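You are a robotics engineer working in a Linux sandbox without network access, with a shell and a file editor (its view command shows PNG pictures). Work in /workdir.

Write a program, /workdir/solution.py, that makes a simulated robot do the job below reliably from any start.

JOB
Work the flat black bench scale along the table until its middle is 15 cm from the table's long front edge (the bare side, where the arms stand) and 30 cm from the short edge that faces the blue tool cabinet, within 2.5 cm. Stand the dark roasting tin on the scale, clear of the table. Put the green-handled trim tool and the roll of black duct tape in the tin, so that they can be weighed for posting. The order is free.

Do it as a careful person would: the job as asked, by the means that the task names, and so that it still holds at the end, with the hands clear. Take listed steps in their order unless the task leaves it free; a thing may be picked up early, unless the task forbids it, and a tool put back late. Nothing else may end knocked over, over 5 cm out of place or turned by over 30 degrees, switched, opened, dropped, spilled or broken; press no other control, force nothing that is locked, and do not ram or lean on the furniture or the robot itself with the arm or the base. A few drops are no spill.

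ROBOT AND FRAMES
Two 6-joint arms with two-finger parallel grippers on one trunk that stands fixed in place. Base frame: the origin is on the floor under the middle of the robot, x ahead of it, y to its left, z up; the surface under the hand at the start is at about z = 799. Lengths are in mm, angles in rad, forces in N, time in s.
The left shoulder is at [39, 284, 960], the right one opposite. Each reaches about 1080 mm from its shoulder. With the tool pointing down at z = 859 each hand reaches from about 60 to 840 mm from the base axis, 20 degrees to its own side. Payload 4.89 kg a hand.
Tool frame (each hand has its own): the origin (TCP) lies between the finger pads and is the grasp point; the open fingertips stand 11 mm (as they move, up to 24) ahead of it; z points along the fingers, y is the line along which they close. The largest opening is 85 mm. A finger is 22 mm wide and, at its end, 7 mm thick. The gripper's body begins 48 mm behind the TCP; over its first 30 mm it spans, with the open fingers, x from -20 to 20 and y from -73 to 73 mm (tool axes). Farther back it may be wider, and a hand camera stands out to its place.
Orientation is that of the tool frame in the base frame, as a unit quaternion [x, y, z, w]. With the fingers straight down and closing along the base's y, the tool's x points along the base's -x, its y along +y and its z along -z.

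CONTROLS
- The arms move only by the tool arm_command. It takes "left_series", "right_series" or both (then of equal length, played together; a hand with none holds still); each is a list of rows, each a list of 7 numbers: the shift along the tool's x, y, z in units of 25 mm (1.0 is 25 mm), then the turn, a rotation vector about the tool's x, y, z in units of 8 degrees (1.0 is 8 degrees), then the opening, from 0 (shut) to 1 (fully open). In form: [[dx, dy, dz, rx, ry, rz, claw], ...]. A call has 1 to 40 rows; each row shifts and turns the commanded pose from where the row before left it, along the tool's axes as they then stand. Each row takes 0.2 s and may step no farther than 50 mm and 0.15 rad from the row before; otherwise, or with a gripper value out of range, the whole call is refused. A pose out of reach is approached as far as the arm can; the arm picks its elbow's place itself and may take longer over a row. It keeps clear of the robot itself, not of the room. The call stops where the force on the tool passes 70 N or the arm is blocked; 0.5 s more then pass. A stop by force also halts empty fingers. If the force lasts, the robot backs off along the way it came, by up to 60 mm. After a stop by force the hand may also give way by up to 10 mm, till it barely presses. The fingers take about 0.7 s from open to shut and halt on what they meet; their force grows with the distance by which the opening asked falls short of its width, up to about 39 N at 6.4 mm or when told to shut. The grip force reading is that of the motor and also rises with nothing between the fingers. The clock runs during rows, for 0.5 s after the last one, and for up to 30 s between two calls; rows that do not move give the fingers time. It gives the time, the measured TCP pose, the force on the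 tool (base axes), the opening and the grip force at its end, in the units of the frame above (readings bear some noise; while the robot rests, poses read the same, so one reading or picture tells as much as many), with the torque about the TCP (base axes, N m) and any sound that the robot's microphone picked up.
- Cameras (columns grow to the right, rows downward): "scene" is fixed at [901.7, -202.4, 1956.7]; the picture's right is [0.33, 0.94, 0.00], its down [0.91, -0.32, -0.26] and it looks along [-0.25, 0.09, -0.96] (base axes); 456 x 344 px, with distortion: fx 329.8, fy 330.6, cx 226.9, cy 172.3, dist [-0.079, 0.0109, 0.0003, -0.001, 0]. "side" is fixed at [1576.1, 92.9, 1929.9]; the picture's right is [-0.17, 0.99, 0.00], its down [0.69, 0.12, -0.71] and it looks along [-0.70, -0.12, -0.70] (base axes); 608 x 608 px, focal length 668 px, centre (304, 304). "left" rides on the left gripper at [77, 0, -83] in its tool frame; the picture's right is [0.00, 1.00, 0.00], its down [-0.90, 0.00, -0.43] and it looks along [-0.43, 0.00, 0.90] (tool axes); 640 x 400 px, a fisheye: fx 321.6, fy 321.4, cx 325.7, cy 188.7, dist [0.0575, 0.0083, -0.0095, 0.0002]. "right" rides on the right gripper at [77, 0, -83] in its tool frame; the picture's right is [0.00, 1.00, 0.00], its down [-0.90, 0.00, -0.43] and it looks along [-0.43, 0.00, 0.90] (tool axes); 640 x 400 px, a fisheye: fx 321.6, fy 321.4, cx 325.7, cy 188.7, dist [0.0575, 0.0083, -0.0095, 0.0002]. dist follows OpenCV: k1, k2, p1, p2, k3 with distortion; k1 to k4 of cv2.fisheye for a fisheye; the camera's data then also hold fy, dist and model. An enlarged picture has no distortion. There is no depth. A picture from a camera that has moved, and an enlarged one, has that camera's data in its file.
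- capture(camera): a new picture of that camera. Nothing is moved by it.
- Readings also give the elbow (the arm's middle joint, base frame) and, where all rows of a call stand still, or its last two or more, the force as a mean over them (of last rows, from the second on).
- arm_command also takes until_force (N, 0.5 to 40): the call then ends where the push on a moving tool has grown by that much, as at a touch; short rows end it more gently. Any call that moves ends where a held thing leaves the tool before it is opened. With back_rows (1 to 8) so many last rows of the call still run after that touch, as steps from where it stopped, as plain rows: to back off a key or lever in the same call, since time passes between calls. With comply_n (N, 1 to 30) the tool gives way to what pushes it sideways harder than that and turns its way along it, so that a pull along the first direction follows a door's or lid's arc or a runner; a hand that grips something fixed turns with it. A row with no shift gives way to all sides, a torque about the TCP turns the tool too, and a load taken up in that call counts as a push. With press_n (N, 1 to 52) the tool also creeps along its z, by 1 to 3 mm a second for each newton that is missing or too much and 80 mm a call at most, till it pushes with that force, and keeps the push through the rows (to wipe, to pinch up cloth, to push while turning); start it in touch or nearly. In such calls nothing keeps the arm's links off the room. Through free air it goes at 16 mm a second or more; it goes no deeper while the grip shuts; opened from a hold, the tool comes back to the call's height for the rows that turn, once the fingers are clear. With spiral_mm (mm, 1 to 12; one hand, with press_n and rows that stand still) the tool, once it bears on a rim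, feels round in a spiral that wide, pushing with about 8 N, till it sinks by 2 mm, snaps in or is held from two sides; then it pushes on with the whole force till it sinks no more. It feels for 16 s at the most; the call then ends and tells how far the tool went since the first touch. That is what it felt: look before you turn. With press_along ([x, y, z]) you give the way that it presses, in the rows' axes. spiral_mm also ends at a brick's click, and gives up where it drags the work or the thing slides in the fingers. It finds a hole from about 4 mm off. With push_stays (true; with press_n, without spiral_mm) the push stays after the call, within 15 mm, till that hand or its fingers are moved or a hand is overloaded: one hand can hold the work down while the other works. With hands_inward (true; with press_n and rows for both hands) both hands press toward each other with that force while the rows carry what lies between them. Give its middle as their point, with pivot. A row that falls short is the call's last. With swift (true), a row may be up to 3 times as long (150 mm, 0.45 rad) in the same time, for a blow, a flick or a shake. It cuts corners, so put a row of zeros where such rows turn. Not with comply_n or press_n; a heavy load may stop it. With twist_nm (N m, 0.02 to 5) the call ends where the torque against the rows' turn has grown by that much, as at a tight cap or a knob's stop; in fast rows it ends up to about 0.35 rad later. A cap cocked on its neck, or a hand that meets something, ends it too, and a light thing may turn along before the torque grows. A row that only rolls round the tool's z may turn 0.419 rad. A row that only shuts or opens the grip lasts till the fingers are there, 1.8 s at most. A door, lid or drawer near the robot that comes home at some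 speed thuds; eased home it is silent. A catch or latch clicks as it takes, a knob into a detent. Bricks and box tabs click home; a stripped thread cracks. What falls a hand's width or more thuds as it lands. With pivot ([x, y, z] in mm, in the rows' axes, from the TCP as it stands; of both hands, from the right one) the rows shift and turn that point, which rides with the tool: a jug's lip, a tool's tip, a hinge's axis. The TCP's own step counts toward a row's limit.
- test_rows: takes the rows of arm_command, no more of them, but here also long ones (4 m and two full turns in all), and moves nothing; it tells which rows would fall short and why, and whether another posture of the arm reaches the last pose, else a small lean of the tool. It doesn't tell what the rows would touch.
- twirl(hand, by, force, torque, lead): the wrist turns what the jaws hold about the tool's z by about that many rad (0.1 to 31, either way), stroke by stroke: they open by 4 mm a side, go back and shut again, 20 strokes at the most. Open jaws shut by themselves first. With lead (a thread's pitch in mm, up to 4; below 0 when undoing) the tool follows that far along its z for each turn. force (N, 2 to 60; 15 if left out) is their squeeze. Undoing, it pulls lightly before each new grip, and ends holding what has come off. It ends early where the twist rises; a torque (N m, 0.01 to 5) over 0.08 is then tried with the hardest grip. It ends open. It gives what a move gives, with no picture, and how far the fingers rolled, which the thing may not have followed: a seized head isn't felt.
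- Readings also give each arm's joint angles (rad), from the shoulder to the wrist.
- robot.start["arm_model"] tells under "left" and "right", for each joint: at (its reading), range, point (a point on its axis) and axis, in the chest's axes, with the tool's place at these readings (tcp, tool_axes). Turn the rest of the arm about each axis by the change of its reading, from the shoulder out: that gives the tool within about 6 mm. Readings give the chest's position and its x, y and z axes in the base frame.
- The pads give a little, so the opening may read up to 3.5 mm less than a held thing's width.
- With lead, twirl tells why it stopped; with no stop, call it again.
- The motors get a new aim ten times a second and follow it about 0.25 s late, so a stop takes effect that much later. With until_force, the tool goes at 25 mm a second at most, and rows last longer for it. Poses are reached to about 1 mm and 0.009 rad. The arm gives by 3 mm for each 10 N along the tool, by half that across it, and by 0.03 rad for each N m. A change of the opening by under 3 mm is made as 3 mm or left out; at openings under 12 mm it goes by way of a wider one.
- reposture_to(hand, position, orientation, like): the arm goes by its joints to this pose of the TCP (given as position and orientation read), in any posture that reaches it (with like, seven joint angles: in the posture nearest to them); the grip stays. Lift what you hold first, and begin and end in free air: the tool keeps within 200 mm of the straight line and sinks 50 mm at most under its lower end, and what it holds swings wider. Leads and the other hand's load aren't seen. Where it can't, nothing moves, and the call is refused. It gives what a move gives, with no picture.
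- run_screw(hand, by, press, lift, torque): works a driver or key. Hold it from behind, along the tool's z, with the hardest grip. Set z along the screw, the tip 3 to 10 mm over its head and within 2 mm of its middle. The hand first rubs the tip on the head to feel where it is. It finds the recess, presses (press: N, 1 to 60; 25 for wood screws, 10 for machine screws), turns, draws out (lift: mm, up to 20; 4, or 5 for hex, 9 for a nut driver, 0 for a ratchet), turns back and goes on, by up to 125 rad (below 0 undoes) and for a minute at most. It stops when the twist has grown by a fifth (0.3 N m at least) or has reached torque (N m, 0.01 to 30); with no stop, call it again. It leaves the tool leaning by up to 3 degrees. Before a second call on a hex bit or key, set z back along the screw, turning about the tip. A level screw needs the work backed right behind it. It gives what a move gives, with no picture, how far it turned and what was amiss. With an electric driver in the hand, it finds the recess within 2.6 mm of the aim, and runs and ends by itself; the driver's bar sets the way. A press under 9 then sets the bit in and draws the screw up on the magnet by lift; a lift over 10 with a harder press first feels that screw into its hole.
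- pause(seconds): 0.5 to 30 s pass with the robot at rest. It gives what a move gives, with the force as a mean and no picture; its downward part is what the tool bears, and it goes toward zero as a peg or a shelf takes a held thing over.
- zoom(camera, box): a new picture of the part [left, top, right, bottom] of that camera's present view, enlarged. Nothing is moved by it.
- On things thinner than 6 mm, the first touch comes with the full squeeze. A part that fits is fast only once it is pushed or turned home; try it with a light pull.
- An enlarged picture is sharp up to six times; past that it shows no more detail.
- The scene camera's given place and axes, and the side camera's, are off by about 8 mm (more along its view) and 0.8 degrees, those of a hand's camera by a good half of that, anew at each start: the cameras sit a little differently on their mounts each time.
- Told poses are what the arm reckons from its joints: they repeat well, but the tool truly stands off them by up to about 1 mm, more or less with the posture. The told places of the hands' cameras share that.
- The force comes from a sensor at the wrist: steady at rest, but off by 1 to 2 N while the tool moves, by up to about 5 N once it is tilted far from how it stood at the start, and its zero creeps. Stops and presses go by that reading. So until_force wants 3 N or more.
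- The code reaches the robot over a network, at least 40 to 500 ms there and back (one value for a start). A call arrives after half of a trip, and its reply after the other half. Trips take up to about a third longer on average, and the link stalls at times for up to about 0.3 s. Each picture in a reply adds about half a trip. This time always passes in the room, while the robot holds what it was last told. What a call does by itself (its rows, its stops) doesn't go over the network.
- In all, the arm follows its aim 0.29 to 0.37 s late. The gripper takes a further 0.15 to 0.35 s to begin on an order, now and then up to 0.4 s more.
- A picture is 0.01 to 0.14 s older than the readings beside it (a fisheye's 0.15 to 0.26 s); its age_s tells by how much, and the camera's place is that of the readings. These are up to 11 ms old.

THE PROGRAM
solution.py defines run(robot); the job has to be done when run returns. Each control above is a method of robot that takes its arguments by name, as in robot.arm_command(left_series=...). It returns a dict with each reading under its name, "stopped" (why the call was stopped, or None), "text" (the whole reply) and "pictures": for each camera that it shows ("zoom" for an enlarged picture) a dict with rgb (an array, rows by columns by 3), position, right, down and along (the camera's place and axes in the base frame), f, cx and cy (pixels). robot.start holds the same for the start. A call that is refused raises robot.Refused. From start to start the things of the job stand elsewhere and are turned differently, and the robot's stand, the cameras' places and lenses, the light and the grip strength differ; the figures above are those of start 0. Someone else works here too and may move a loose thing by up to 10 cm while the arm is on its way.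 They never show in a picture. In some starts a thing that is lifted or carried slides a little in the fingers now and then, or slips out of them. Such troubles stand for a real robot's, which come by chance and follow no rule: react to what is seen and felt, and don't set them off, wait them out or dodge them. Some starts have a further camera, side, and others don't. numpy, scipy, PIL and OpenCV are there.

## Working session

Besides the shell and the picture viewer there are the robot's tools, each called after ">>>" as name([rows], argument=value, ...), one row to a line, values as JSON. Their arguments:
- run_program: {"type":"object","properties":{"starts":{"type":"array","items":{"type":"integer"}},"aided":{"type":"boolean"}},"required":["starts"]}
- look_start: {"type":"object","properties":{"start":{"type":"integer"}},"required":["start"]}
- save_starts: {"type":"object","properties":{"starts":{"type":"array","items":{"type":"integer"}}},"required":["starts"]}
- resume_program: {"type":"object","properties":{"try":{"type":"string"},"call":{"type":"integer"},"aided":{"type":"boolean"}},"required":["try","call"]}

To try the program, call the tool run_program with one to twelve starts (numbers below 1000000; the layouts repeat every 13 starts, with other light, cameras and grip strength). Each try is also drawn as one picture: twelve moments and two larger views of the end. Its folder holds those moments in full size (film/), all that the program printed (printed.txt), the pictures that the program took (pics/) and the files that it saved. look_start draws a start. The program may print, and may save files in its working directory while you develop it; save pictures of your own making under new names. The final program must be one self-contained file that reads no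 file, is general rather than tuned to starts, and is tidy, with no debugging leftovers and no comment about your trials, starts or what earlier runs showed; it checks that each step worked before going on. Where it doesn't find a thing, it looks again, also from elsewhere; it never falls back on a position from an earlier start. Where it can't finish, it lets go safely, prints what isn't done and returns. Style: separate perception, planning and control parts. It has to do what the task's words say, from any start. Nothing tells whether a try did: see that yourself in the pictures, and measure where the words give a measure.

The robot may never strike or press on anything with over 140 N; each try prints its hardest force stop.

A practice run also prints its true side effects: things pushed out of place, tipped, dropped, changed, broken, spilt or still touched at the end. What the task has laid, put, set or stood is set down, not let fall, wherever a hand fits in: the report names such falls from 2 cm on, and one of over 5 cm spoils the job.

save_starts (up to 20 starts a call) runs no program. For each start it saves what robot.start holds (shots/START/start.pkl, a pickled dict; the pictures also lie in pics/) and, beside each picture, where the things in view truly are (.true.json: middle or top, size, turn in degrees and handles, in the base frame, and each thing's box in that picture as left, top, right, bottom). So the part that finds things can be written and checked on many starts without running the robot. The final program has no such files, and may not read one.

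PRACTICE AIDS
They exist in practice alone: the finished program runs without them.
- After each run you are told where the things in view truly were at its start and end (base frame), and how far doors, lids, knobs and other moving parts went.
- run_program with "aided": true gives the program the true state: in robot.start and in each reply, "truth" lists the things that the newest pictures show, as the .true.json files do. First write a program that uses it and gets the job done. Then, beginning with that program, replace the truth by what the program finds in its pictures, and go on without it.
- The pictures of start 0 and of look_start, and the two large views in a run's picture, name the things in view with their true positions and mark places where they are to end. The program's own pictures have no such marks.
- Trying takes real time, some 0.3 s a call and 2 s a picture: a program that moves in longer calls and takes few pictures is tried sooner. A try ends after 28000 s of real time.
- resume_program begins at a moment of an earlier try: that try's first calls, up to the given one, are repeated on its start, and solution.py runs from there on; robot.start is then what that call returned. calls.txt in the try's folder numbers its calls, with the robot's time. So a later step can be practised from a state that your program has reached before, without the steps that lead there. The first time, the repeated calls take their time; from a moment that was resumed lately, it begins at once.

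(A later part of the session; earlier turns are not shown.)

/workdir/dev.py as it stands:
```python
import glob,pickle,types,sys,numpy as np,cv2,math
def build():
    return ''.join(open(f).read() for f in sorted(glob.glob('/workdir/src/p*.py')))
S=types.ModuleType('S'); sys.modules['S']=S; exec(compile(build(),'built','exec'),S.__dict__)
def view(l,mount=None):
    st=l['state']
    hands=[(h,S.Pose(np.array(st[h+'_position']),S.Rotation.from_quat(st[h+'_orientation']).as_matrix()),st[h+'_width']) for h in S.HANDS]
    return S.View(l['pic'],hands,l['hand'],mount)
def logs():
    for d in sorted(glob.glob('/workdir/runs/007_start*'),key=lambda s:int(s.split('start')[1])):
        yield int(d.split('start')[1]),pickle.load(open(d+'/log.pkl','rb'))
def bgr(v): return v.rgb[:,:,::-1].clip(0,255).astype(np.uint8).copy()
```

```bash
cd /workdir && cut -c1-200 runs/009_start0/trace.txt | grep -v "capture" | sed -n 11,400p
```

```text
  47.2     search300 table's corner (277.4 -605.0 799.2 y0.1 t0.6) fit 1.00 seen 1.00 
  51.8 #27 R 16  [356.6, -514.1, 855.4] y0 l0 F [-0.2, -0.4, 1.0] T [0.04, -0.04, 0.0] w 85.0 
  56.2 #28 R 29 uf4.0 [357.3, -514.9, 807.7] y0 l0 F [0.4, -0.5, 0.9] T [0.01, 0.0, 0.03] w 85.0 stopped in row 19 (right hand): the force on the tool change
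  56.2     mount left [ 0.8 -1.3 -5.2] [ 0.31 -0.09  0.41] 799.8
  56.2     mount right [ 3.4  1.  -2.5] [-0.17  0.55  0.03] 799.8
  56.2     search300 table's corner (279.4 -599.0 797.1 y0.3 t0.6) fit 1.00 seen 1.00 
  56.2     search420 scale (464.7 -153.6 813.4 y24.8 t0.6) fit 0.99 seen 0.85 TRUE [463.0, -154.0, 806.0] y-65.0 t0 z[797.0, 815.0]
  56.2     search420 tape (840.8 -449.6 852.0 y0.0 t0.5) fit 1.00 seen 1.00 TRUE [843.0, -449.0, 824.0] y-90.0 t0 z[800.0, 849.0]
  56.2     search420 tin (362.5 302.0 845.0 y4.1 t0.2) fit 0.91 seen 1.00 TRUE [362.0, 302.0, 822.0] y-86.0 t0 z[797.0, 847.0]
  56.2     search420 trim tool (683.8 216.0 813.1 y31.2 t0.3) fit 0.96 seen 1.00 TRUE [736.0, 248.0, 813.0] y-90.0 t2 z[794.0, 832.0]
  64.1 #29 R 13  [441.4, -153.4, 1084.8] y0 l0 F [0.0, -0.5, -0.4] T [0.07, -0.01, 0.01] w 85.0 
  65.2     search30 scale (463.5 -154.9 813.2 y24.9 t0.1) fit 0.90 seen 1.00 TRUE [463.0, -154.0, 806.0] y-65.0 t0 z[797.0, 815.0]
  65.2 #32 test every row is in reach
  67.9 #33 R 6  [580.3, -101.8, 906.8] y25 l0 F [0.4, -0.6, 1.1] T [0.08, 0.05, 0.02] w 85.0 
  69.0     confirm d0.2 scale (463.4 -155.0 813.7 y25.1 t0.1) fit 0.74 seen 0.32 TRUE [463.0, -154.0, 806.0] y-65.0 t0 z[797.0, 815.0]
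  70.2 #36 R 1  [580.5, -101.2, 906.6] y25 l0 F [-0.2, -0.7, 0.6] T [0.09, -0.02, 0.01] w 85.0 
  77.1 #37 R 31 uf4.0 [580.9, -100.8, 813.7] y25 l0 F [-0.3, -0.3, 1.0] T [0.04, -0.05, 0.02] w 85.0 
  78.2     confirm d0.4 scale (463.3 -154.7 814.1 y25.1 t0.2) fit 0.94 seen 0.27 TRUE [463.0, -154.0, 806.0] y-65.0 t0 z[797.0, 815.0]
  85.2 #40 R 30 uf30.0 [499.9, -138.5, 813.3] y25 l0 F [2.7, 2.1, 1.2] T [-0.05, 0.0, 0.01] w 85.0 
  87.0 #41 R 5  [505.2, -135.2, 906.9] y25 l0 F [0.5, 0.2, 0.0] T [-0.03, 0.07, 0.0] w 85.0 
  88.9 #42 R 6  [367.6, -188.9, 1085.7] y0 l0 F [-0.1, -0.3, 0.5] T [0.04, -0.02, 0.01] w 85.0 
  90.0     search30 scale (390.1 -188.7 813.1 y24.7 t0.2) fit 0.96 seen 1.00 TRUE [390.0, -188.0, 806.0] y-65.0 t0 z[797.0, 815.0]
  90.0 #45 test every row is in reach
  94.6 #46 R 16  [347.8, -94.0, 907.5] y114 l0 F [-0.4, 0.2, 0.5] T [-0.04, -0.04, 0.03] w 85.0 
  95.7     confirm d1.0 scale (390.2 -189.7 814.4 y24.7 t0.3) fit 0.93 seen 0.51 TRUE [390.0, -188.0, 806.0] y-65.0 t0 z[797.0, 815.0]
  96.8 #49 R 1  [346.7, -94.5, 906.7] y114 l0 F [-0.1, 0.1, 0.5] T [-0.02, -0.02, 0.02] w 85.0 
 104.0 #50 R 32 uf4.0 [347.1, -94.3, 813.8] y115 l0 F [-0.9, 0.3, 1.0] T [-0.04, -0.14, 0.02] w 85.0 
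 105.1     confirm d1.3 scale (389.3 -190.6 815.1 y24.6 t0.3) fit 0.82 seen 0.39 TRUE [390.0, -188.0, 806.0] y-65.0 t0 z[797.0, 815.0]
 114.2 #53 R 40 uf30.0 [395.7, -199.0, 814.1] y115 l0 F [-2.4, 3.2, 3.0] T [-0.06, -0.09, 0.02] w 85.0 
 115.3 #54 R 2 uf30.0 [398.4, -204.4, 814.5] y115 l0 F [-1.8, 3.5, 1.9] T [0.01, -0.03, 0.05] w 85.0 
 117.0 #55 R 5  [394.4, -198.1, 906.7] y115 l0 F [-0.4, -0.3, 0.6] T [0.02, -0.05, -0.01] w 85.0 
 121.0 #56 R 16  [414.9, -290.8, 1085.3] y0 l0 F [-0.3, 0.1, 0.5] T [-0.04, -0.04, 0.01] w 85.0 
 122.1     search30 scale (438.1 -292.3 813.0 y24.8 t0.3) fit 0.98 seen 1.00 TRUE [438.0, -292.0, 806.0] y-65.0 t0 z[797.0, 815.0]
 122.1 #59 test every row is in reach
 124.7 #60 R 6  [555.5, -239.1, 906.1] y24 l0 F [-0.5, -0.4, 0.7] T [0.04, -0.06, 0.02] w 85.0 
 125.8     confirm d0.5 scale (437.8 -292.8 813.7 y25.2 t0.2) fit 1.00 seen 0.32 TRUE [438.0, -292.0, 806.0] y-65.0 t0 z[797.0, 815.0]
 127.0 #63 R 1  [555.0, -238.3, 906.5] y25 l0 F [-0.6, -0.3, 1.1] T [0.04, -0.08, 0.01] w 85.0 
 133.9 #64 R 31 uf4.0 [554.9, -238.4, 813.6] y25 l0 F [-0.3, 0.1, 0.6] T [-0.02, -0.03, 0.01] w 85.0 
 135.1     confirm d0.5 scale (437.5 -292.4 814.1 y24.9 t0.3) fit 1.00 seen 0.27 TRUE [438.0, -292.0, 806.0] y-65.0 t0 z[797.0, 815.0]
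 137.4 #67 R 7 uf30.0 [538.5, -246.5, 814.1] y25 l0 F [1.9, 1.4, 0.7] T [-0.09, -0.07, -0.03] w 85.0 
 139.2 #68 R 5  [544.4, -243.6, 906.5] y25 l0 F [-0.4, 0.5, 0.3] T [-0.08, -0.06, 0.0] w 85.0 
 141.2 #69 R 6  [406.8, -297.0, 1085.8] y0 l0 F [0.1, 0.2, 0.4] T [-0.02, 0.03, 0.04] w 85.0 
 142.3     search30 scale (428.7 -296.8 813.0 y24.9 t0.2) fit 1.00 seen 1.00 TRUE [428.0, -296.0, 806.0] y-65.0 t0 z[797.0, 815.0]
 146.2 #72 R 9  [398.4, -659.2, 1149.0] y-0 l0 F [-0.2, 0.6, 0.5] T [-0.09, -0.04, 0.01] w 85.0 
 148.1 #73 L 6  [330.3, 302.2, 1145.7] y-0 l0 F [0.4, 0.2, -0.4] T [-0.02, 0.07, 0.0] w 85.0 
 149.2     search30 tin (362.5 302.1 844.9 y4.1 t0.3) fit 0.94 seen 1.00 TRUE [362.0, 302.0, 822.0] y-86.0 t0 z[797.0, 847.0]
 149.2 #76 test left hand would fall short: row 4, 5, 6, 7, 8, 16 (row 4: the arm would meet the robot's body; short by 5.0 mm and 0.035 rad; no c
 149.2 #77 test every row is in reach
 151.5 #78 L 1  [330.6, 302.5, 1145.7] y-0 l0 F [0.3, 0.3, -0.6] T [-0.04, 0.06, 0.0] w 46.5 
 155.2 #79 L 15  [477.3, 309.8, 906.6] y94 l17 F [0.5, 2.0, 0.4] T [-0.25, 0.08, 0.09] w 46.5 
 156.3     confirm d0.6 tin (362.1 302.4 844.5 y-175.8 t0.2) fit 0.64 seen 0.49 TRUE [362.0, 302.0, 822.0] y-86.0 t0 z[797.0, 847.0]
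 157.5 #82 L 1  [476.6, 311.3, 906.4] y94 l17 F [0.0, 1.7, 0.1] T [-0.2, 0.01, 0.08] w 46.5 
 163.7 #83 L 27 uf4.0 [453.6, 309.5, 832.1] y94 l17 F [0.1, 1.8, 0.2] T [-0.22, 0.01, 0.09] w 46.5 
 164.8     confirm d0.3 tin (361.8 302.4 844.6 y-176.0 t0.1) fit 0.88 seen 0.24 TRUE [362.0, 302.0, 822.0] y-86.0 t0 z[797.0, 847.0]
 166.7 #86 L 1  [453.2, 309.4, 831.6] y94 l17 F [-0.3, 2.3, 0.5] T [-0.33, 0.39, 0.07] w 11.9 
 171.2 #87 L 18  [503.8, 90.0, 878.1] y115 l23 F [0.1, 3.2, -3.1] T [-0.35, 0.15, -0.02] w 11.5 
 174.6 #88 R 9  [405.7, -297.0, 1085.0] y0 l0 F [-0.5, -0.1, 1.1] T [0.0, -0.06, 0.02] w 85.0 
 175.7     confirm d0.1 scale (428.7 -296.7 813.0 y24.8 t0.1) fit 1.00 seen 1.00 TRUE [428.0, -296.0, 806.0] y-65.0 t0 z[797.0, 815.0]
 179.4 #91 R 9  [398.9, -659.1, 1149.6] y-0 l0 F [0.0, -0.1, 0.2] T [0.0, 0.01, 0.02] w 85.0 
 180.5     held tin (420.4 36.8 879.4 y-150.0 t12.8) fit 0.97 seen 0.32 TRUE [413.0, 52.0, 830.0] y-65.0 t5 z[795.0, 864.0]
 180.5         moved in hand [ 6.5 13.  -8.1] [10.2  5.2  4.7]
 182.3 #94 L 34 uf4.0 [504.1, 84.4, 878.1] y115 l23 F [-0.1, 2.3, -2.4] T [-0.4, -0.03, 0.24] w 11.5 stopped in row 2 (left hand): the force on the tool changed 
 182.3 PRINT Looking again: the tin met something on its way.
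 184.9 #95 L 9  [504.3, 281.4, 877.3] y115 l25 F [0.2, 1.5, -2.2] T [-0.22, 0.1, 0.31] w 11.5 
 187.1 #96 L 20 uf8.0 [504.2, 281.1, 862.3] y115 l25 F [0.6, 3.1, -1.9] T [-0.42, 0.11, 0.19] w 11.5 stopped in row 8 (left hand): the force on the tool changed 
 188.7 #97 L 1  [504.1, 281.1, 862.4] y115 l25 F [-0.4, 3.0, -0.2] T [-0.37, -0.02, 0.17] w 45.8 
 190.4 #98 L 5  [522.8, 290.1, 906.3] y115 l25 F [-0.2, 2.6, 0.1] T [-0.32, -0.02, 0.12] w 45.8 
 194.9 #99 L 19  [397.1, 558.5, 1149.6] y0 l0 F [0.5, 0.0, 0.4] T [0.01, 0.07, 0.0] w 45.8 
 198.4 #100 R 9  [405.7, -297.3, 1085.4] y-0 l0 F [-0.7, -0.2, 0.4] T [0.01, -0.11, 0.02] w 85.0 
 199.5     search30 scale (428.5 -297.0 813.0 y24.9 t0.2) fit 1.00 seen 1.00 TRUE [428.0, -296.0, 806.0] y-65.0 t0 z[797.0, 815.0]
 203.4 #103 R 9  [401.3, -659.3, 1149.2] y0 l0 F [0.4, 0.9, 0.4] T [-0.15, 0.04, 0.01] w 85.0 
 205.7 #104 L 8  [390.1, 242.7, 1175.7] y-0 l0 F [0.3, 0.4, -0.5] T [-0.05, 0.05, 0.0] w 45.8 
 206.8     search30 tin (410.0 241.4 844.9 y24.6 t0.2) fit 0.99 seen 1.00 TRUE [410.0, 241.0, 822.0] y-65.0 t0 z[797.0, 847.0]
 206.8 #107 test left hand would fall short: row 14 (row 14: the arm would meet the other arm; short by 21.0 mm and 0.0 rad; no clear posture reach
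 206.8 #108 test every row is in reach
 211.9 #109 L 18  [515.1, 289.6, 907.3] y115 l17 F [0.2, 2.0, 0.5] T [-0.23, 0.0, 0.07] w 45.8 
 213.0     confirm d0.6 tin (409.4 241.5 844.7 y-155.4 t0.1) fit 0.60 seen 0.48 TRUE [410.0, 241.0, 822.0] y-65.0 t0 z[797.0, 847.0]
 214.2 #112 L 1  [513.6, 289.1, 906.2] y115 l17 F [0.1, 1.3, 0.2] T [-0.16, 0.02, 0.05] w 45.8 
 220.3 #113 L 27 uf4.0 [493.4, 279.8, 831.8] y115 l17 F [-0.3, 2.2, 0.0] T [-0.28, -0.03, 0.09] w 45.8 
 221.5     confirm d0.4 tin (409.1 241.3 844.6 y-155.4 t0.1) fit 0.92 seen 0.24 TRUE [410.0, 241.0, 822.0] y-65.0 t0 z[797.0, 847.0]
 224.3 #116 L 1  [492.8, 279.8, 830.9] y115 l17 F [-1.4, 1.0, 0.2] T [-0.26, 0.07, 0.07] w 10.8 
 228.3 #117 L 11  [503.8, 90.8, 877.6] y115 l23 F [-0.1, 2.8, -6.3] T [-0.12, -0.5, 0.15] w 10.5 
 230.9 #118 R 9  [406.1, -297.1, 1086.3] y-0 l0 F [-0.6, 0.2, 0.3] T [-0.03, -0.09, 0.01] w 85.0 
 232.0     confirm d0.6 scale (428.8 -296.5 813.0 y24.9 t0.1) fit 1.00 seen 1.00 TRUE [428.0, -296.0, 806.0] y-65.0 t0 z[797.0, 815.0]
 234.7 #121 R 9  [401.0, -660.8, 1150.2] y0 l0 F [-0.5, 0.5, 0.3] T [-0.08, -0.05, 0.01] w 85.0 
 235.8     held tin (421.7 56.7 891.5 y-155.6 t0.2) fit 1.00 seen 0.31 TRUE [423.0, 54.0, 868.0] y-66.0 t0 z[842.0, 894.0]
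 235.8         moved in hand [-3.5 -3.2  3.2] [ 0.  -1.9 -0.1]
 250.5 #124 L 34 uf4.0 [534.2, -248.1, 876.3] y115 l23 F [-0.5, 2.4, -6.1] T [-0.07, -0.57, 0.13] w 11.2 
 251.7     held tin (445.8 -281.3 893.1 y-151.7 t3.5) fit 0.95 seen 0.31 TRUE [453.0, -286.0, 866.0] y-65.0 t0 z[841.0, 892.0]
 251.7         moved in hand [ 1.5 -7.3  7. ] [0.9 1.  3.3]
 253.3 #127 L 1  [534.3, -247.2, 877.3] y115 l23 F [-0.7, 2.6, -6.2] T [-0.08, -0.6, 0.13] w 11.2 
 256.5 #128 L 13 uf8.0 [535.0, -247.8, 849.7] y115 l23 F [-0.3, 2.6, -5.1] T [0.0, -0.47, 0.14] w 11.2 stopped in row 13 (left hand): the force on the tool changed
 258.0 #129 L 1  [534.2, -247.4, 849.9] y115 l23 F [0.0, 2.2, 0.1] T [-0.27, -0.01, 0.1] w 45.5 
 260.1 #130 L 7  [557.0, -237.0, 907.2] y115 l23 F [-0.4, 2.1, -0.2] T [-0.29, -0.03, 0.09] w 45.5 
 265.0 #131 L 20  [397.6, 559.6, 1150.3] y0 l0 F [0.2, -0.2, -0.8] T [0.04, 0.02, 0.0] w 45.5 
 268.6 #132 R 9  [420.2, -287.8, 1162.0] y-0 l0 F [-0.2, 0.3, 0.8] T [-0.05, -0.03, 0.01] w 85.0 
 269.8     search30 tin (453.7 -286.1 863.0 y25.0 t0.1) fit 0.91 seen 1.00 TRUE [453.0, -286.0, 840.0] y-65.0 t0 z[815.0, 865.0]
 269.8     search30 tin (453.7 -286.2 863.3 y25.0 t0.1) fit 0.91 seen 1.00 TRUE [453.0, -286.0, 840.0] y-65.0 t0 z[815.0, 865.0]
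 269.8     search30 scale (428.3 -296.4 814.2 y24.9 t0.1) fit 1.00 seen 0.36 TRUE [428.0, -296.0, 806.0] y-65.0 t0 z[797.0, 815.0]
 274.1 #135 R 9  [402.0, -659.7, 1149.6] y0 l0 F [-0.2, 0.4, 0.1] T [-0.05, -0.02, 0.02] w 85.0 
 278.0 #136 L 11  [681.1, 216.9, 1019.5] y0 l0 F [-0.1, -0.5, -0.2] T [0.05, 0.0, 0.0] w 45.5 
 279.1     search30 trim tool (683.6 216.2 814.8 y31.6 t0.1) fit 0.97 seen 0.79 TRUE [736.0, 248.0, 813.0] y-90.0 t2 z[794.0, 832.0]
 279.1 #139 test every row is in reach
 282.4 #140 L 1  [680.9, 216.4, 1018.5] y0 l0 F [0.4, 0.2, -0.8] T [-0.04, 0.06, 0.0] w 48.6 
 284.2 #141 L 5  [686.7, 218.2, 907.3] y31 l0 F [0.4, 0.1, 0.1] T [-0.03, 0.07, 0.02] w 48.6 
 285.3     confirm d0.3 trim tool (683.6 215.9 814.8 y31.5 t0.2) fit 0.94 seen 1.00 TRUE [736.0, 248.0, 813.0] y-90.0 t2 z[794.0, 832.0]
 286.6 #144 L 1  [687.4, 218.2, 907.0] y32 l0 F [0.5, -0.3, 0.2] T [0.04, 0.06, 0.0] w 48.6 
 292.9 #145 L 28 uf4.0 [687.5, 217.8, 825.7] y32 l0 F [-0.3, -0.2, -0.2] T [0.04, -0.05, 0.01] w 48.6 
 294.0     confirm d0.4 trim tool (683.7 215.5 815.2 y31.4 t0.1) fit 0.88 seen 0.77 TRUE [736.0, 248.0, 813.0] y-90.0 t2 z[794.0, 832.0]
 296.5 #148 L 1  [687.5, 217.8, 825.9] y32 l0 F [-0.1, -0.3, -0.2] T [0.01, -0.03, 0.02] w 33.6 
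 298.0 #149 L 4  [687.0, 218.9, 916.6] y32 l0 F [0.2, 0.5, -1.7] T [-0.06, 0.03, -0.01] w 33.6 
 299.1     held trim tool (683.5 215.9 906.6 y32.2 t3.2) fit 0.83 seen 0.67 TRUE [736.0, 249.0, 904.0] y-89.0 t2 z[885.0, 923.0]
 299.1         moved in hand [-0.3 -1.   1.1] [2.1 2.4 0.5]
 307.7 #152 L 35  [417.2, -238.4, 916.8] y-81 l3 F [-0.6, 0.2, -2.1] T [-0.04, -0.06, 0.0] w 33.6 
 308.8     held trim tool (417.0 -234.3 906.0 y-80.1 t0.9) fit 0.88 seen 0.65 TRUE [426.0, -295.0, 907.0] y158.0 t2 z[887.0, 927.0]
 308.8         moved in hand [ 0.3  1.2 -0.6] [-0.9 -0.   0. ]
 308.8     confirm d0.4 tin (454.2 -286.3 863.6 y25.1 t0.0) fit 0.93 seen 0.51 TRUE [453.0, -286.0, 840.0] y-65.0 t0 z[815.0, 865.0]
 310.3 #155 L 1  [417.1, -238.3, 917.5] y-81 l2 F [0.0, 0.7, -1.7] T [-0.11, 0.01, 0.0] w 33.6 
 316.4 #156 L 30 uf4.0 [414.5, -238.7, 845.7] y-80 l3 F [0.2, -0.1, 0.1] T [-0.02, 0.02, 0.01] w 33.6 stopped in row 27 (left hand): the force on the tool changed
 317.5     held trim tool (414.5 -234.7 834.3 y-79.5 t1.0) fit 0.84 seen 0.65 TRUE [424.0, -295.0, 835.0] y158.0 t1 z[817.0, 853.0]
 317.5         moved in hand [ 0.   0.1 -0.5] [1.1 0.2 0.2]
 319.6 #159 L 1  [414.5, -238.6, 845.8] y-80 l3 F [0.1, 0.3, -0.3] T [-0.04, 0.01, 0.01] w 48.3 
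 321.7 #160 L 7  [415.9, -235.9, 906.0] y-80 l3 F [0.0, -0.1, -0.4] T [0.0, 0.0, -0.01] w 48.3 
 326.5 #161 L 20  [401.0, 559.4, 1149.0] y-0 l0 F [0.4, 0.3, -0.6] T [-0.04, 0.04, -0.01] w 48.3 
 329.9 #162 R 9  [422.4, -287.5, 1163.3] y-0 l0 F [-0.2, 0.0, 0.3] T [-0.02, -0.03, 0.01] w 85.0 
 331.1     search30 tin (464.0 -288.2 850.0 y24.7 t1.8) fit 0.76 seen 1.00 TRUE [453.0, -286.0, 840.0] y-65.0 t0 z[815.0, 865.0]
 331.1     search30 tin (454.0 -286.6 863.5 y25.0 t0.1) fit 0.91 seen 1.00 TRUE [453.0, -286.0, 840.0] y-65.0 t0 z[815.0, 865.0]
 331.1     search30 scale (428.5 -296.6 814.3 y24.9 t0.1) fit 1.00 seen 0.35 TRUE [428.0, -296.0, 806.0] y-65.0 t0 z[797.0, 815.0]
 331.1     search30 trim tool (416.8 -235.4 814.2 y-80.0 t0.1) fit 0.89 seen 1.00 TRUE [424.0, -296.0, 832.0] y158.0 t2 z[813.0, 851.0]
 331.1     search30 trim tool (414.0 -235.5 830.5 y-80.0 t0.2) fit 0.91 seen 1.00 TRUE [424.0, -296.0, 832.0] y158.0 t2 z[813.0, 851.0]
 336.8 #165 R 11  [829.9, -447.2, 1046.9] y0 l3 F [0.0, 0.0, 0.3] T [0.0, 0.0, 0.0] w 85.0 
 337.9     search30 tape (842.4 -449.7 850.3 y-0.0 t0.3) fit 1.00 seen 1.00 TRUE [843.0, -449.0, 824.0] y-90.0 t0 z[800.0, 849.0]
 337.9 #168 test every row is in reach
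 341.7 #169 R 1  [831.0, -447.5, 1045.9] y0 l3 F [-0.7, 0.2, 0.3] T [-0.03, -0.09, 0.01] w 44.1 
 343.8 #170 R 6  [865.8, -407.8, 907.1] y-30 l0 F [-0.6, 0.1, 0.6] T [-0.01, -0.1, 0.03] w 44.1 
 344.9     confirm d0.9 tape (843.1 -449.2 850.2 y60.0 t0.2) fit 0.98 seen 0.78 TRUE [843.0, -449.0, 824.0] y-90.0 t0 z[800.0, 849.0]
 346.1 #173 R 1  [866.9, -408.1, 906.9] y-30 l0 F [-0.6, 0.1, 0.6] T [-0.02, -0.09, 0.02] w 44.1 
 351.5 #174 R 23 uf4.0 [866.9, -407.5, 840.6] y-30 l0 F [-0.7, 0.4, 0.7] T [-0.06, -0.11, 0.01] w 44.1 
 352.6     confirm d1.1 tape (843.8 -450.1 849.9 y60.0 t0.2) fit 0.77 seen 0.63 TRUE [843.0, -449.0, 824.0] y-90.0 t0 z[800.0, 849.0]
 355.0 #177 R 1  [866.9, -407.4, 840.7] y-30 l0 F [-1.0, 0.3, 0.6] T [-0.08, -0.2, -0.03] w 21.7 
 356.6 #178 R 4  [866.7, -409.1, 930.1] y-30 l0 F [-0.4, -0.2, -2.7] T [0.13, -0.13, 0.01] w 21.7 
 357.7     held tape (844.6 -445.0 946.1 y60.0 t3.8) fit 0.73 seen 0.51 TRUE [843.0, -450.0, 914.0] y-90.0 t0 z[889.0, 939.0]
 357.7         moved in hand [6.  1.9 6.4] [-0.4 -3.4  0.1]
 362.0 #181 R 16  [489.5, -294.1, 922.7] y15 l4 F [-0.4, -0.3, -2.5] T [0.19, -0.01, 0.02] w 21.7 
 363.1     held tape (500.5 -336.9 933.7 y104.9 t2.8) fit 0.84 seen 0.53 TRUE [502.0, -341.0, 905.0] y-46.0 t3 z[876.0, 934.0]
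 363.1         moved in hand [-3.1 -1.1 -7.7] [ 1.6  2.3 -0. ]
 363.1     confirm d0.7 tin (454.4 -286.0 864.5 y24.8 t0.0) fit 0.99 seen 0.33 TRUE [453.0, -286.0, 840.0] y-65.0 t0 z[815.0, 865.0]
 364.5 #184 R 1  [488.4, -290.6, 931.4] y15 l2 F [-0.4, -0.1, -2.5] T [0.15, -0.02, 0.01] w 21.7 
 370.2 #185 R 30 uf5.5 [486.5, -290.6, 864.7] y15 l2 F [-0.8, -0.3, -2.5] T [0.18, -0.08, 0.03] w 21.7 stopped in row 25 (right hand): the force on the tool change
 371.3     held tape (497.8 -334.7 871.9 y104.4 t2.0) fit 0.92 seen 0.51 TRUE [499.0, -337.0, 845.0] y-46.0 t2 z[819.0, 872.0]
 371.3         moved in hand [-1.1 -0.2 -2.2] [ 0.7  1.8 -0.5]
 373.3 #188 R 3  [485.9, -290.7, 933.3] y15 l2 F [-0.2, 0.3, -2.5] T [0.08, 0.0, -0.01] w 21.7 
 374.4     held tape (497.8 -334.8 939.7 y104.6 t2.0) fit 0.85 seen 0.51 TRUE [499.0, -337.0, 914.0] y-46.0 t1 z[887.0, 940.0]
 374.4         moved in hand [-0.  -0.5 -0.5] [-0.1  0.   0.2]
 375.8 #191 R 1  [487.5, -290.2, 935.6] y16 l2 F [-0.6, 0.6, -2.3] T [0.06, -0.05, 0.01] w 21.7 
 381.8 #192 R 30 uf5.5 [487.4, -289.2, 865.8] y15 l1 F [-0.8, 0.0, -2.8] T [0.13, -0.1, 0.02] w 21.7 stopped in row 27 (right hand): the force on the tool change
 382.9     held tape (498.6 -333.3 871.9 y104.4 t0.8) fit 0.90 seen 0.51 TRUE [500.0, -335.0, 845.0] y-46.0 t1 z[819.0, 871.0]
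 382.9         moved in hand [0.2 0.5 0.7] [ 0.4  0.2 -0.1]
 384.7 #195 R 3  [486.2, -289.7, 934.3] y15 l2 F [-0.5, 0.6, -2.8] T [0.05, -0.05, 0.0] w 21.7 
 385.9     held tape (498.3 -334.3 936.0 y104.4 t0.5) fit 0.86 seen 0.51 TRUE [499.0, -335.0, 910.0] y-47.0 t2 z[883.0, 936.0]
 385.9         moved in hand [-0.6 -0.8 -4.2] [-0.6 -0.7 -0.1]
 387.2 #198 R 1  [487.2, -289.7, 938.7] y16 l2 F [-0.4, -0.1, -2.6] T [0.14, -0.03, 0.01] w 21.7 
 393.1 #199 R 30 uf5.5 [486.6, -289.4, 869.2] y16 l2 F [-0.3, 0.1, -2.4] T [0.1, -0.02, 0.02] w 21.7 stopped in row 27 (right hand): the force on the tool change
 394.3     held tape (498.5 -333.1 871.8 y105.0 t1.1) fit 0.89 seen 0.52 TRUE [500.0, -335.0, 845.0] y-46.0 t1 z[819.0, 871.0]
 394.3         moved in hand [0.6 0.2 0.5] [1.  0.6 0.2]
 396.0 #202 R 3  [486.1, -289.6, 938.1] y16 l2 F [-1.1, 0.1, -2.8] T [0.12, -0.14, 0.01] w 21.7 
 397.2     held tape (498.7 -334.3 940.2 y105.2 t0.7) fit 0.84 seen 0.51 TRUE [500.0, -335.0, 914.0] y-46.0 t1 z[888.0, 940.0]
 397.2         moved in hand [-0.7 -0.3 -0.4] [-0.2 -0.5  0.2]
 397.2 PRINT Looking again: the tape did not come to rest where it should.
 401.6 #205 R 15  [829.9, -404.3, 937.7] y16 l2 F [-0.7, 0.3, -2.6] T [0.1, -0.08, 0.02] w 21.7 
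 408.8 #206 R 37 uf5.5 [830.3, -404.1, 849.6] y16 l2 F [-1.0, 0.1, -2.5] T [0.13, -0.12, 0.03] w 21.7 stopped in row 33 (right hand): the force on the tool change
 410.5 #207 R 1  [830.3, -404.2, 849.7] y16 l2 F [-0.4, 0.2, 0.3] T [-0.01, -0.07, 0.02] w 44.1 
 412.5 #208 R 6  [828.2, -404.8, 907.3] y16 l2 F [-1.1, 0.5, 0.0] T [-0.07, -0.16, -0.01] w 44.1 
 416.6 #209 R 12  [422.8, -287.0, 1163.3] y0 l0 F [-0.2, -0.2, -0.2] T [0.04, -0.02, 0.01] w 44.1 
 417.7     search30 tin (461.5 -282.8 860.5 y25.5 t7.2) fit 0.84 seen 0.95 TRUE [453.0, -286.0, 840.0] y-65.0 t0 z[815.0, 865.0]
 417.7     search30 tin (454.2 -286.6 863.6 y25.0 t0.1) fit 0.90 seen 0.95 TRUE [453.0, -286.0, 840.0] y-65.0 t0 z[815.0, 865.0]
 417.7     search30 scale (428.7 -296.7 814.4 y24.9 t0.1) fit 1.00 seen 0.36 TRUE [428.0, -296.0, 806.0] y-65.0 t0 z[797.0, 815.0]
 417.7     search30 trim tool (417.0 -235.5 814.2 y-80.0 t0.1) fit 0.89 seen 1.00 TRUE [424.0, -296.0, 832.0] y158.0 t2 z[813.0, 851.0]
 417.7     search30 trim tool (414.0 -235.7 831.6 y-80.0 t0.2) fit 0.91 seen 1.00 TRUE [424.0, -296.0, 832.0] y158.0 t2 z[813.0, 851.0]
 423.4 #212 R 11  [829.7, -449.6, 1045.9] y-0 l3 F [-1.1, 0.1, 0.1] T [-0.01, -0.16, 0.0] w 44.1 
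 424.6     search30 tape (843.9 -449.5 850.3 y-0.0 t0.2) fit 1.00 seen 1.00 TRUE [844.0, -449.0, 824.0] y-45.0 t0 z[800.0, 849.0]
 424.6 #215 test every row is in reach
 428.2 #216 R 11  [797.5, -436.5, 907.3] y75 l0 F [-0.7, 0.6, 1.0] T [-0.08, -0.1, 0.0] w 44.1 
 429.3     confirm d0.6 tape (844.3 -450.0 850.3 y165.0 t0.2) fit 0.92 seen 0.79 TRUE [844.0, -449.0, 824.0] y-45.0 t0 z[800.0, 849.0]
 430.5 #219 R 1  [798.2, -437.8, 906.1] y75 l0 F [-1.0, 0.5, 0.4] T [-0.08, -0.15, 0.02] w 44.1 
 435.9 #220 R 23 uf4.0 [798.1, -437.9, 839.7] y75 l0 F [-0.5, 0.5, 0.3] T [-0.06, -0.08, 0.02] w 44.1 
 437.0     confirm d0.4 tape (843.9 -450.0 850.3 y165.0 t0.2) fit 0.86 seen 0.64 TRUE [844.0, -449.0, 824.0] y-45.0 t0 z[800.0, 849.0]
 439.5 #223 R 1  [798.0, -437.9, 839.7] y75 l0 F [-0.6, 0.4, 0.3] T [-0.03, -0.19, 0.03] w 21.7 
 441.0 #224 R 4  [797.2, -437.3, 929.8] y75 l0 F [-0.6, 0.3, -3.2] T [0.01, 0.03, 0.02] w 21.7 
 442.1     held tape (842.0 -449.8 940.8 y165.0 t1.6) fit 0.93 seen 0.49 TRUE [844.0, -449.0, 914.0] y-45.0 t0 z[889.0, 939.0]
 442.1         moved in hand [1.4 1.  0.6] [1.6 0.6 0. ]
 446.3 #227 R 14  [488.2, -291.8, 929.7] y15 l2 F [-0.6, 0.0, -2.4] T [0.13, -0.06, 0.02] w 21.7 
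 447.4     held tape (499.7 -336.4 940.5 y104.4 t0.1) fit 0.83 seen 0.49 TRUE [501.0, -337.0, 914.0] y-106.0 t2 z[887.0, 941.0]
 447.4         moved in hand [ 0.5 -0.9  0.1] [ 0.1 -0.2 -0.1]
 447.4     confirm d0.8 tin (453.8 -285.9 864.7 y24.8 t0.1) fit 1.00 seen 0.35 TRUE [453.0, -286.0, 840.0] y-65.0 t0 z[815.0, 865.0]
 448.8 #230 R 1  [486.7, -293.5, 929.9] y15 l1 F [-0.8, 0.2, -3.1] T [0.1, -0.09, 0.02] w 21.7 
 454.8 #231 R 30 uf5.5 [485.6, -292.2, 859.1] y15 l1 F [-1.1, 0.5, -2.7] T [0.07, -0.13, 0.02] w 21.7 stopped in row 27 (right hand): the force on the tool change
 456.0     held tape (498.1 -336.4 870.7 y105.0 t1.5) fit 0.92 seen 0.51 TRUE [499.0, -338.0, 844.0] y-106.0 t1 z[819.0, 870.0]
 456.0         moved in hand [ 0.4 -0.5  0.3] [ 1.5  0.  -0. ]
 457.7 #234 R 1  [485.9, -292.4, 859.5] y15 l1 F [-0.6, 0.2, 0.5] T [-0.01, -0.09, 0.0] w 44.1 
 460.4 #235 R 5  [484.4, -293.2, 906.2] y15 l1 F [-0.9, -0.1, 0.0] T [0.04, -0.13, 0.0] w 44.1 
 462.5 #236 R 7  [421.6, -286.3, 1164.8] y-0 l0 F [-1.1, 0.3, 0.0] T [-0.03, -0.17, 0.01] w 44.1 
 463.6     search30 tin (460.3 -279.3 849.2 y24.8 t1.6) fit 0.79 seen 0.94 TRUE [453.0, -286.0, 840.0] y-65.0 t0 z[815.0, 865.0]
 463.6     search30 tin (454.0 -286.4 863.6 y25.0 t0.2) fit 0.91 seen 0.95 TRUE [453.0, -286.0, 840.0] y-65.0 t0 z[815.0, 865.0]
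 463.6     search30 scale (428.6 -296.4 814.3 y24.9 t0.1) fit 1.00 seen 0.35 TRUE [428.0, -296.0, 806.0] y-65.0 t0 z[797.0, 815.0]
 463.6     search30 tape (496.9 -337.1 874.1 y0.0 t1.6) fit 1.00 seen 1.00 TRUE [499.0, -337.0, 843.0] y-106.0 t0 z[819.0, 868.0]
 463.6     search30 tape (497.5 -337.3 872.8 y0.0 t1.0) fit 1.00 seen 1.00 TRUE [499.0, -337.0, 843.0] y-106.0 t0 z[819.0, 868.0]
 463.6     search30 trim tool (416.8 -235.1 813.9 y-80.0 t0.2) fit 0.88 seen 0.92 TRUE [424.0, -296.0, 832.0] y158.0 t2 z[813.0, 851.0]
 463.6     search30 trim tool (413.9 -234.8 830.3 y-80.0 t0.3) fit 0.92 seen 0.92 TRUE [424.0, -296.0, 832.0] y158.0 t2 z[813.0, 851.0]
 468.5 #239 R 9  [399.3, -660.0, 1148.0] y-0 l0 F [-0.7, 0.1, 0.1] T [0.0, -0.12, 0.03] w 44.1 
 468.5 PRINT Done.
```

View /workdir/runs/009_start0/film.png

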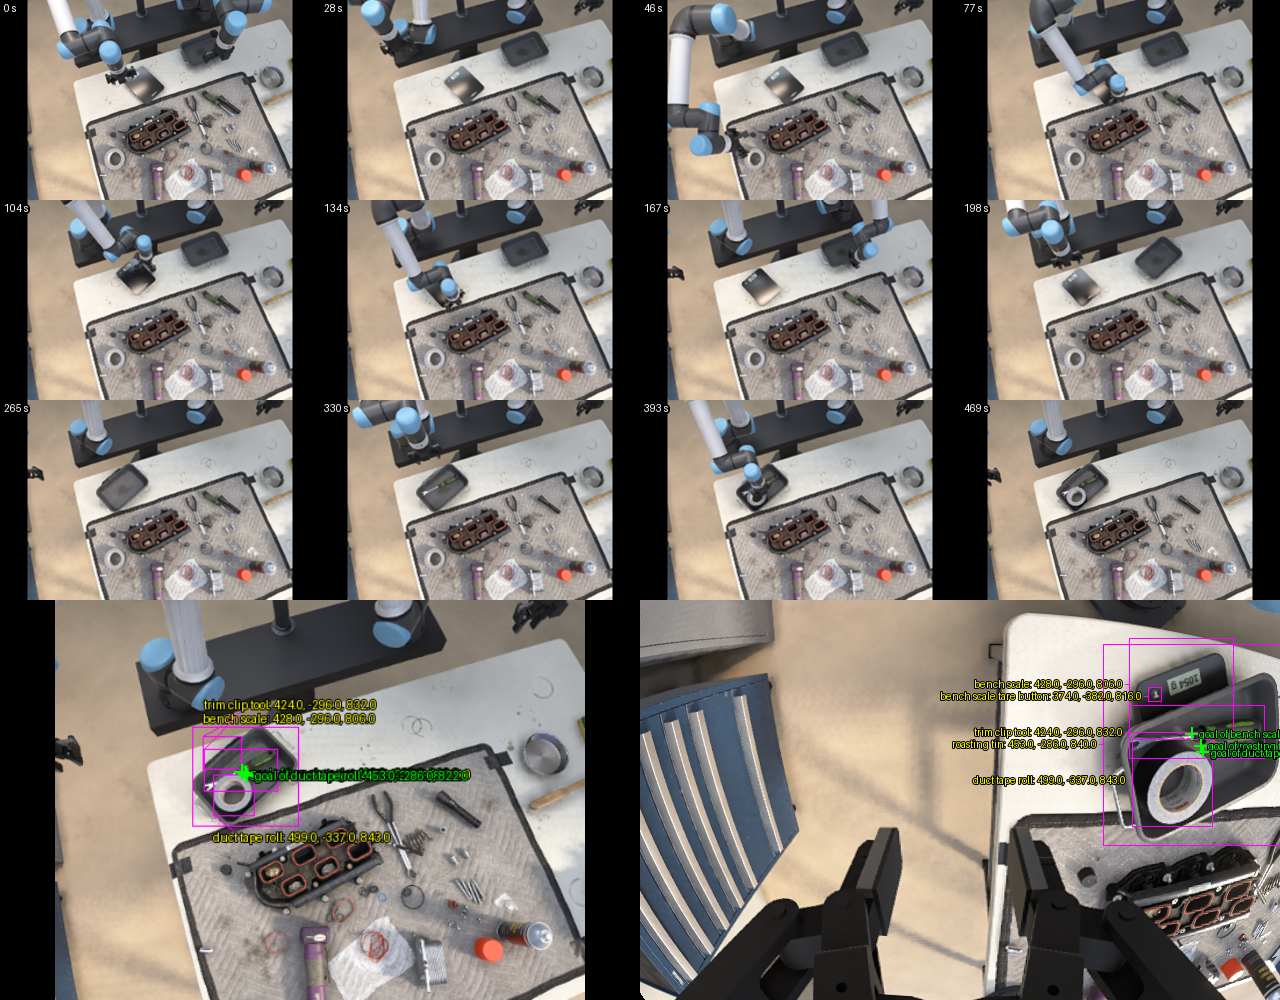

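```bash
cd /workdir && python3 show.py 009_start0 93 123 126 151 158 187 183 238 147
```

```text
(no output)
```

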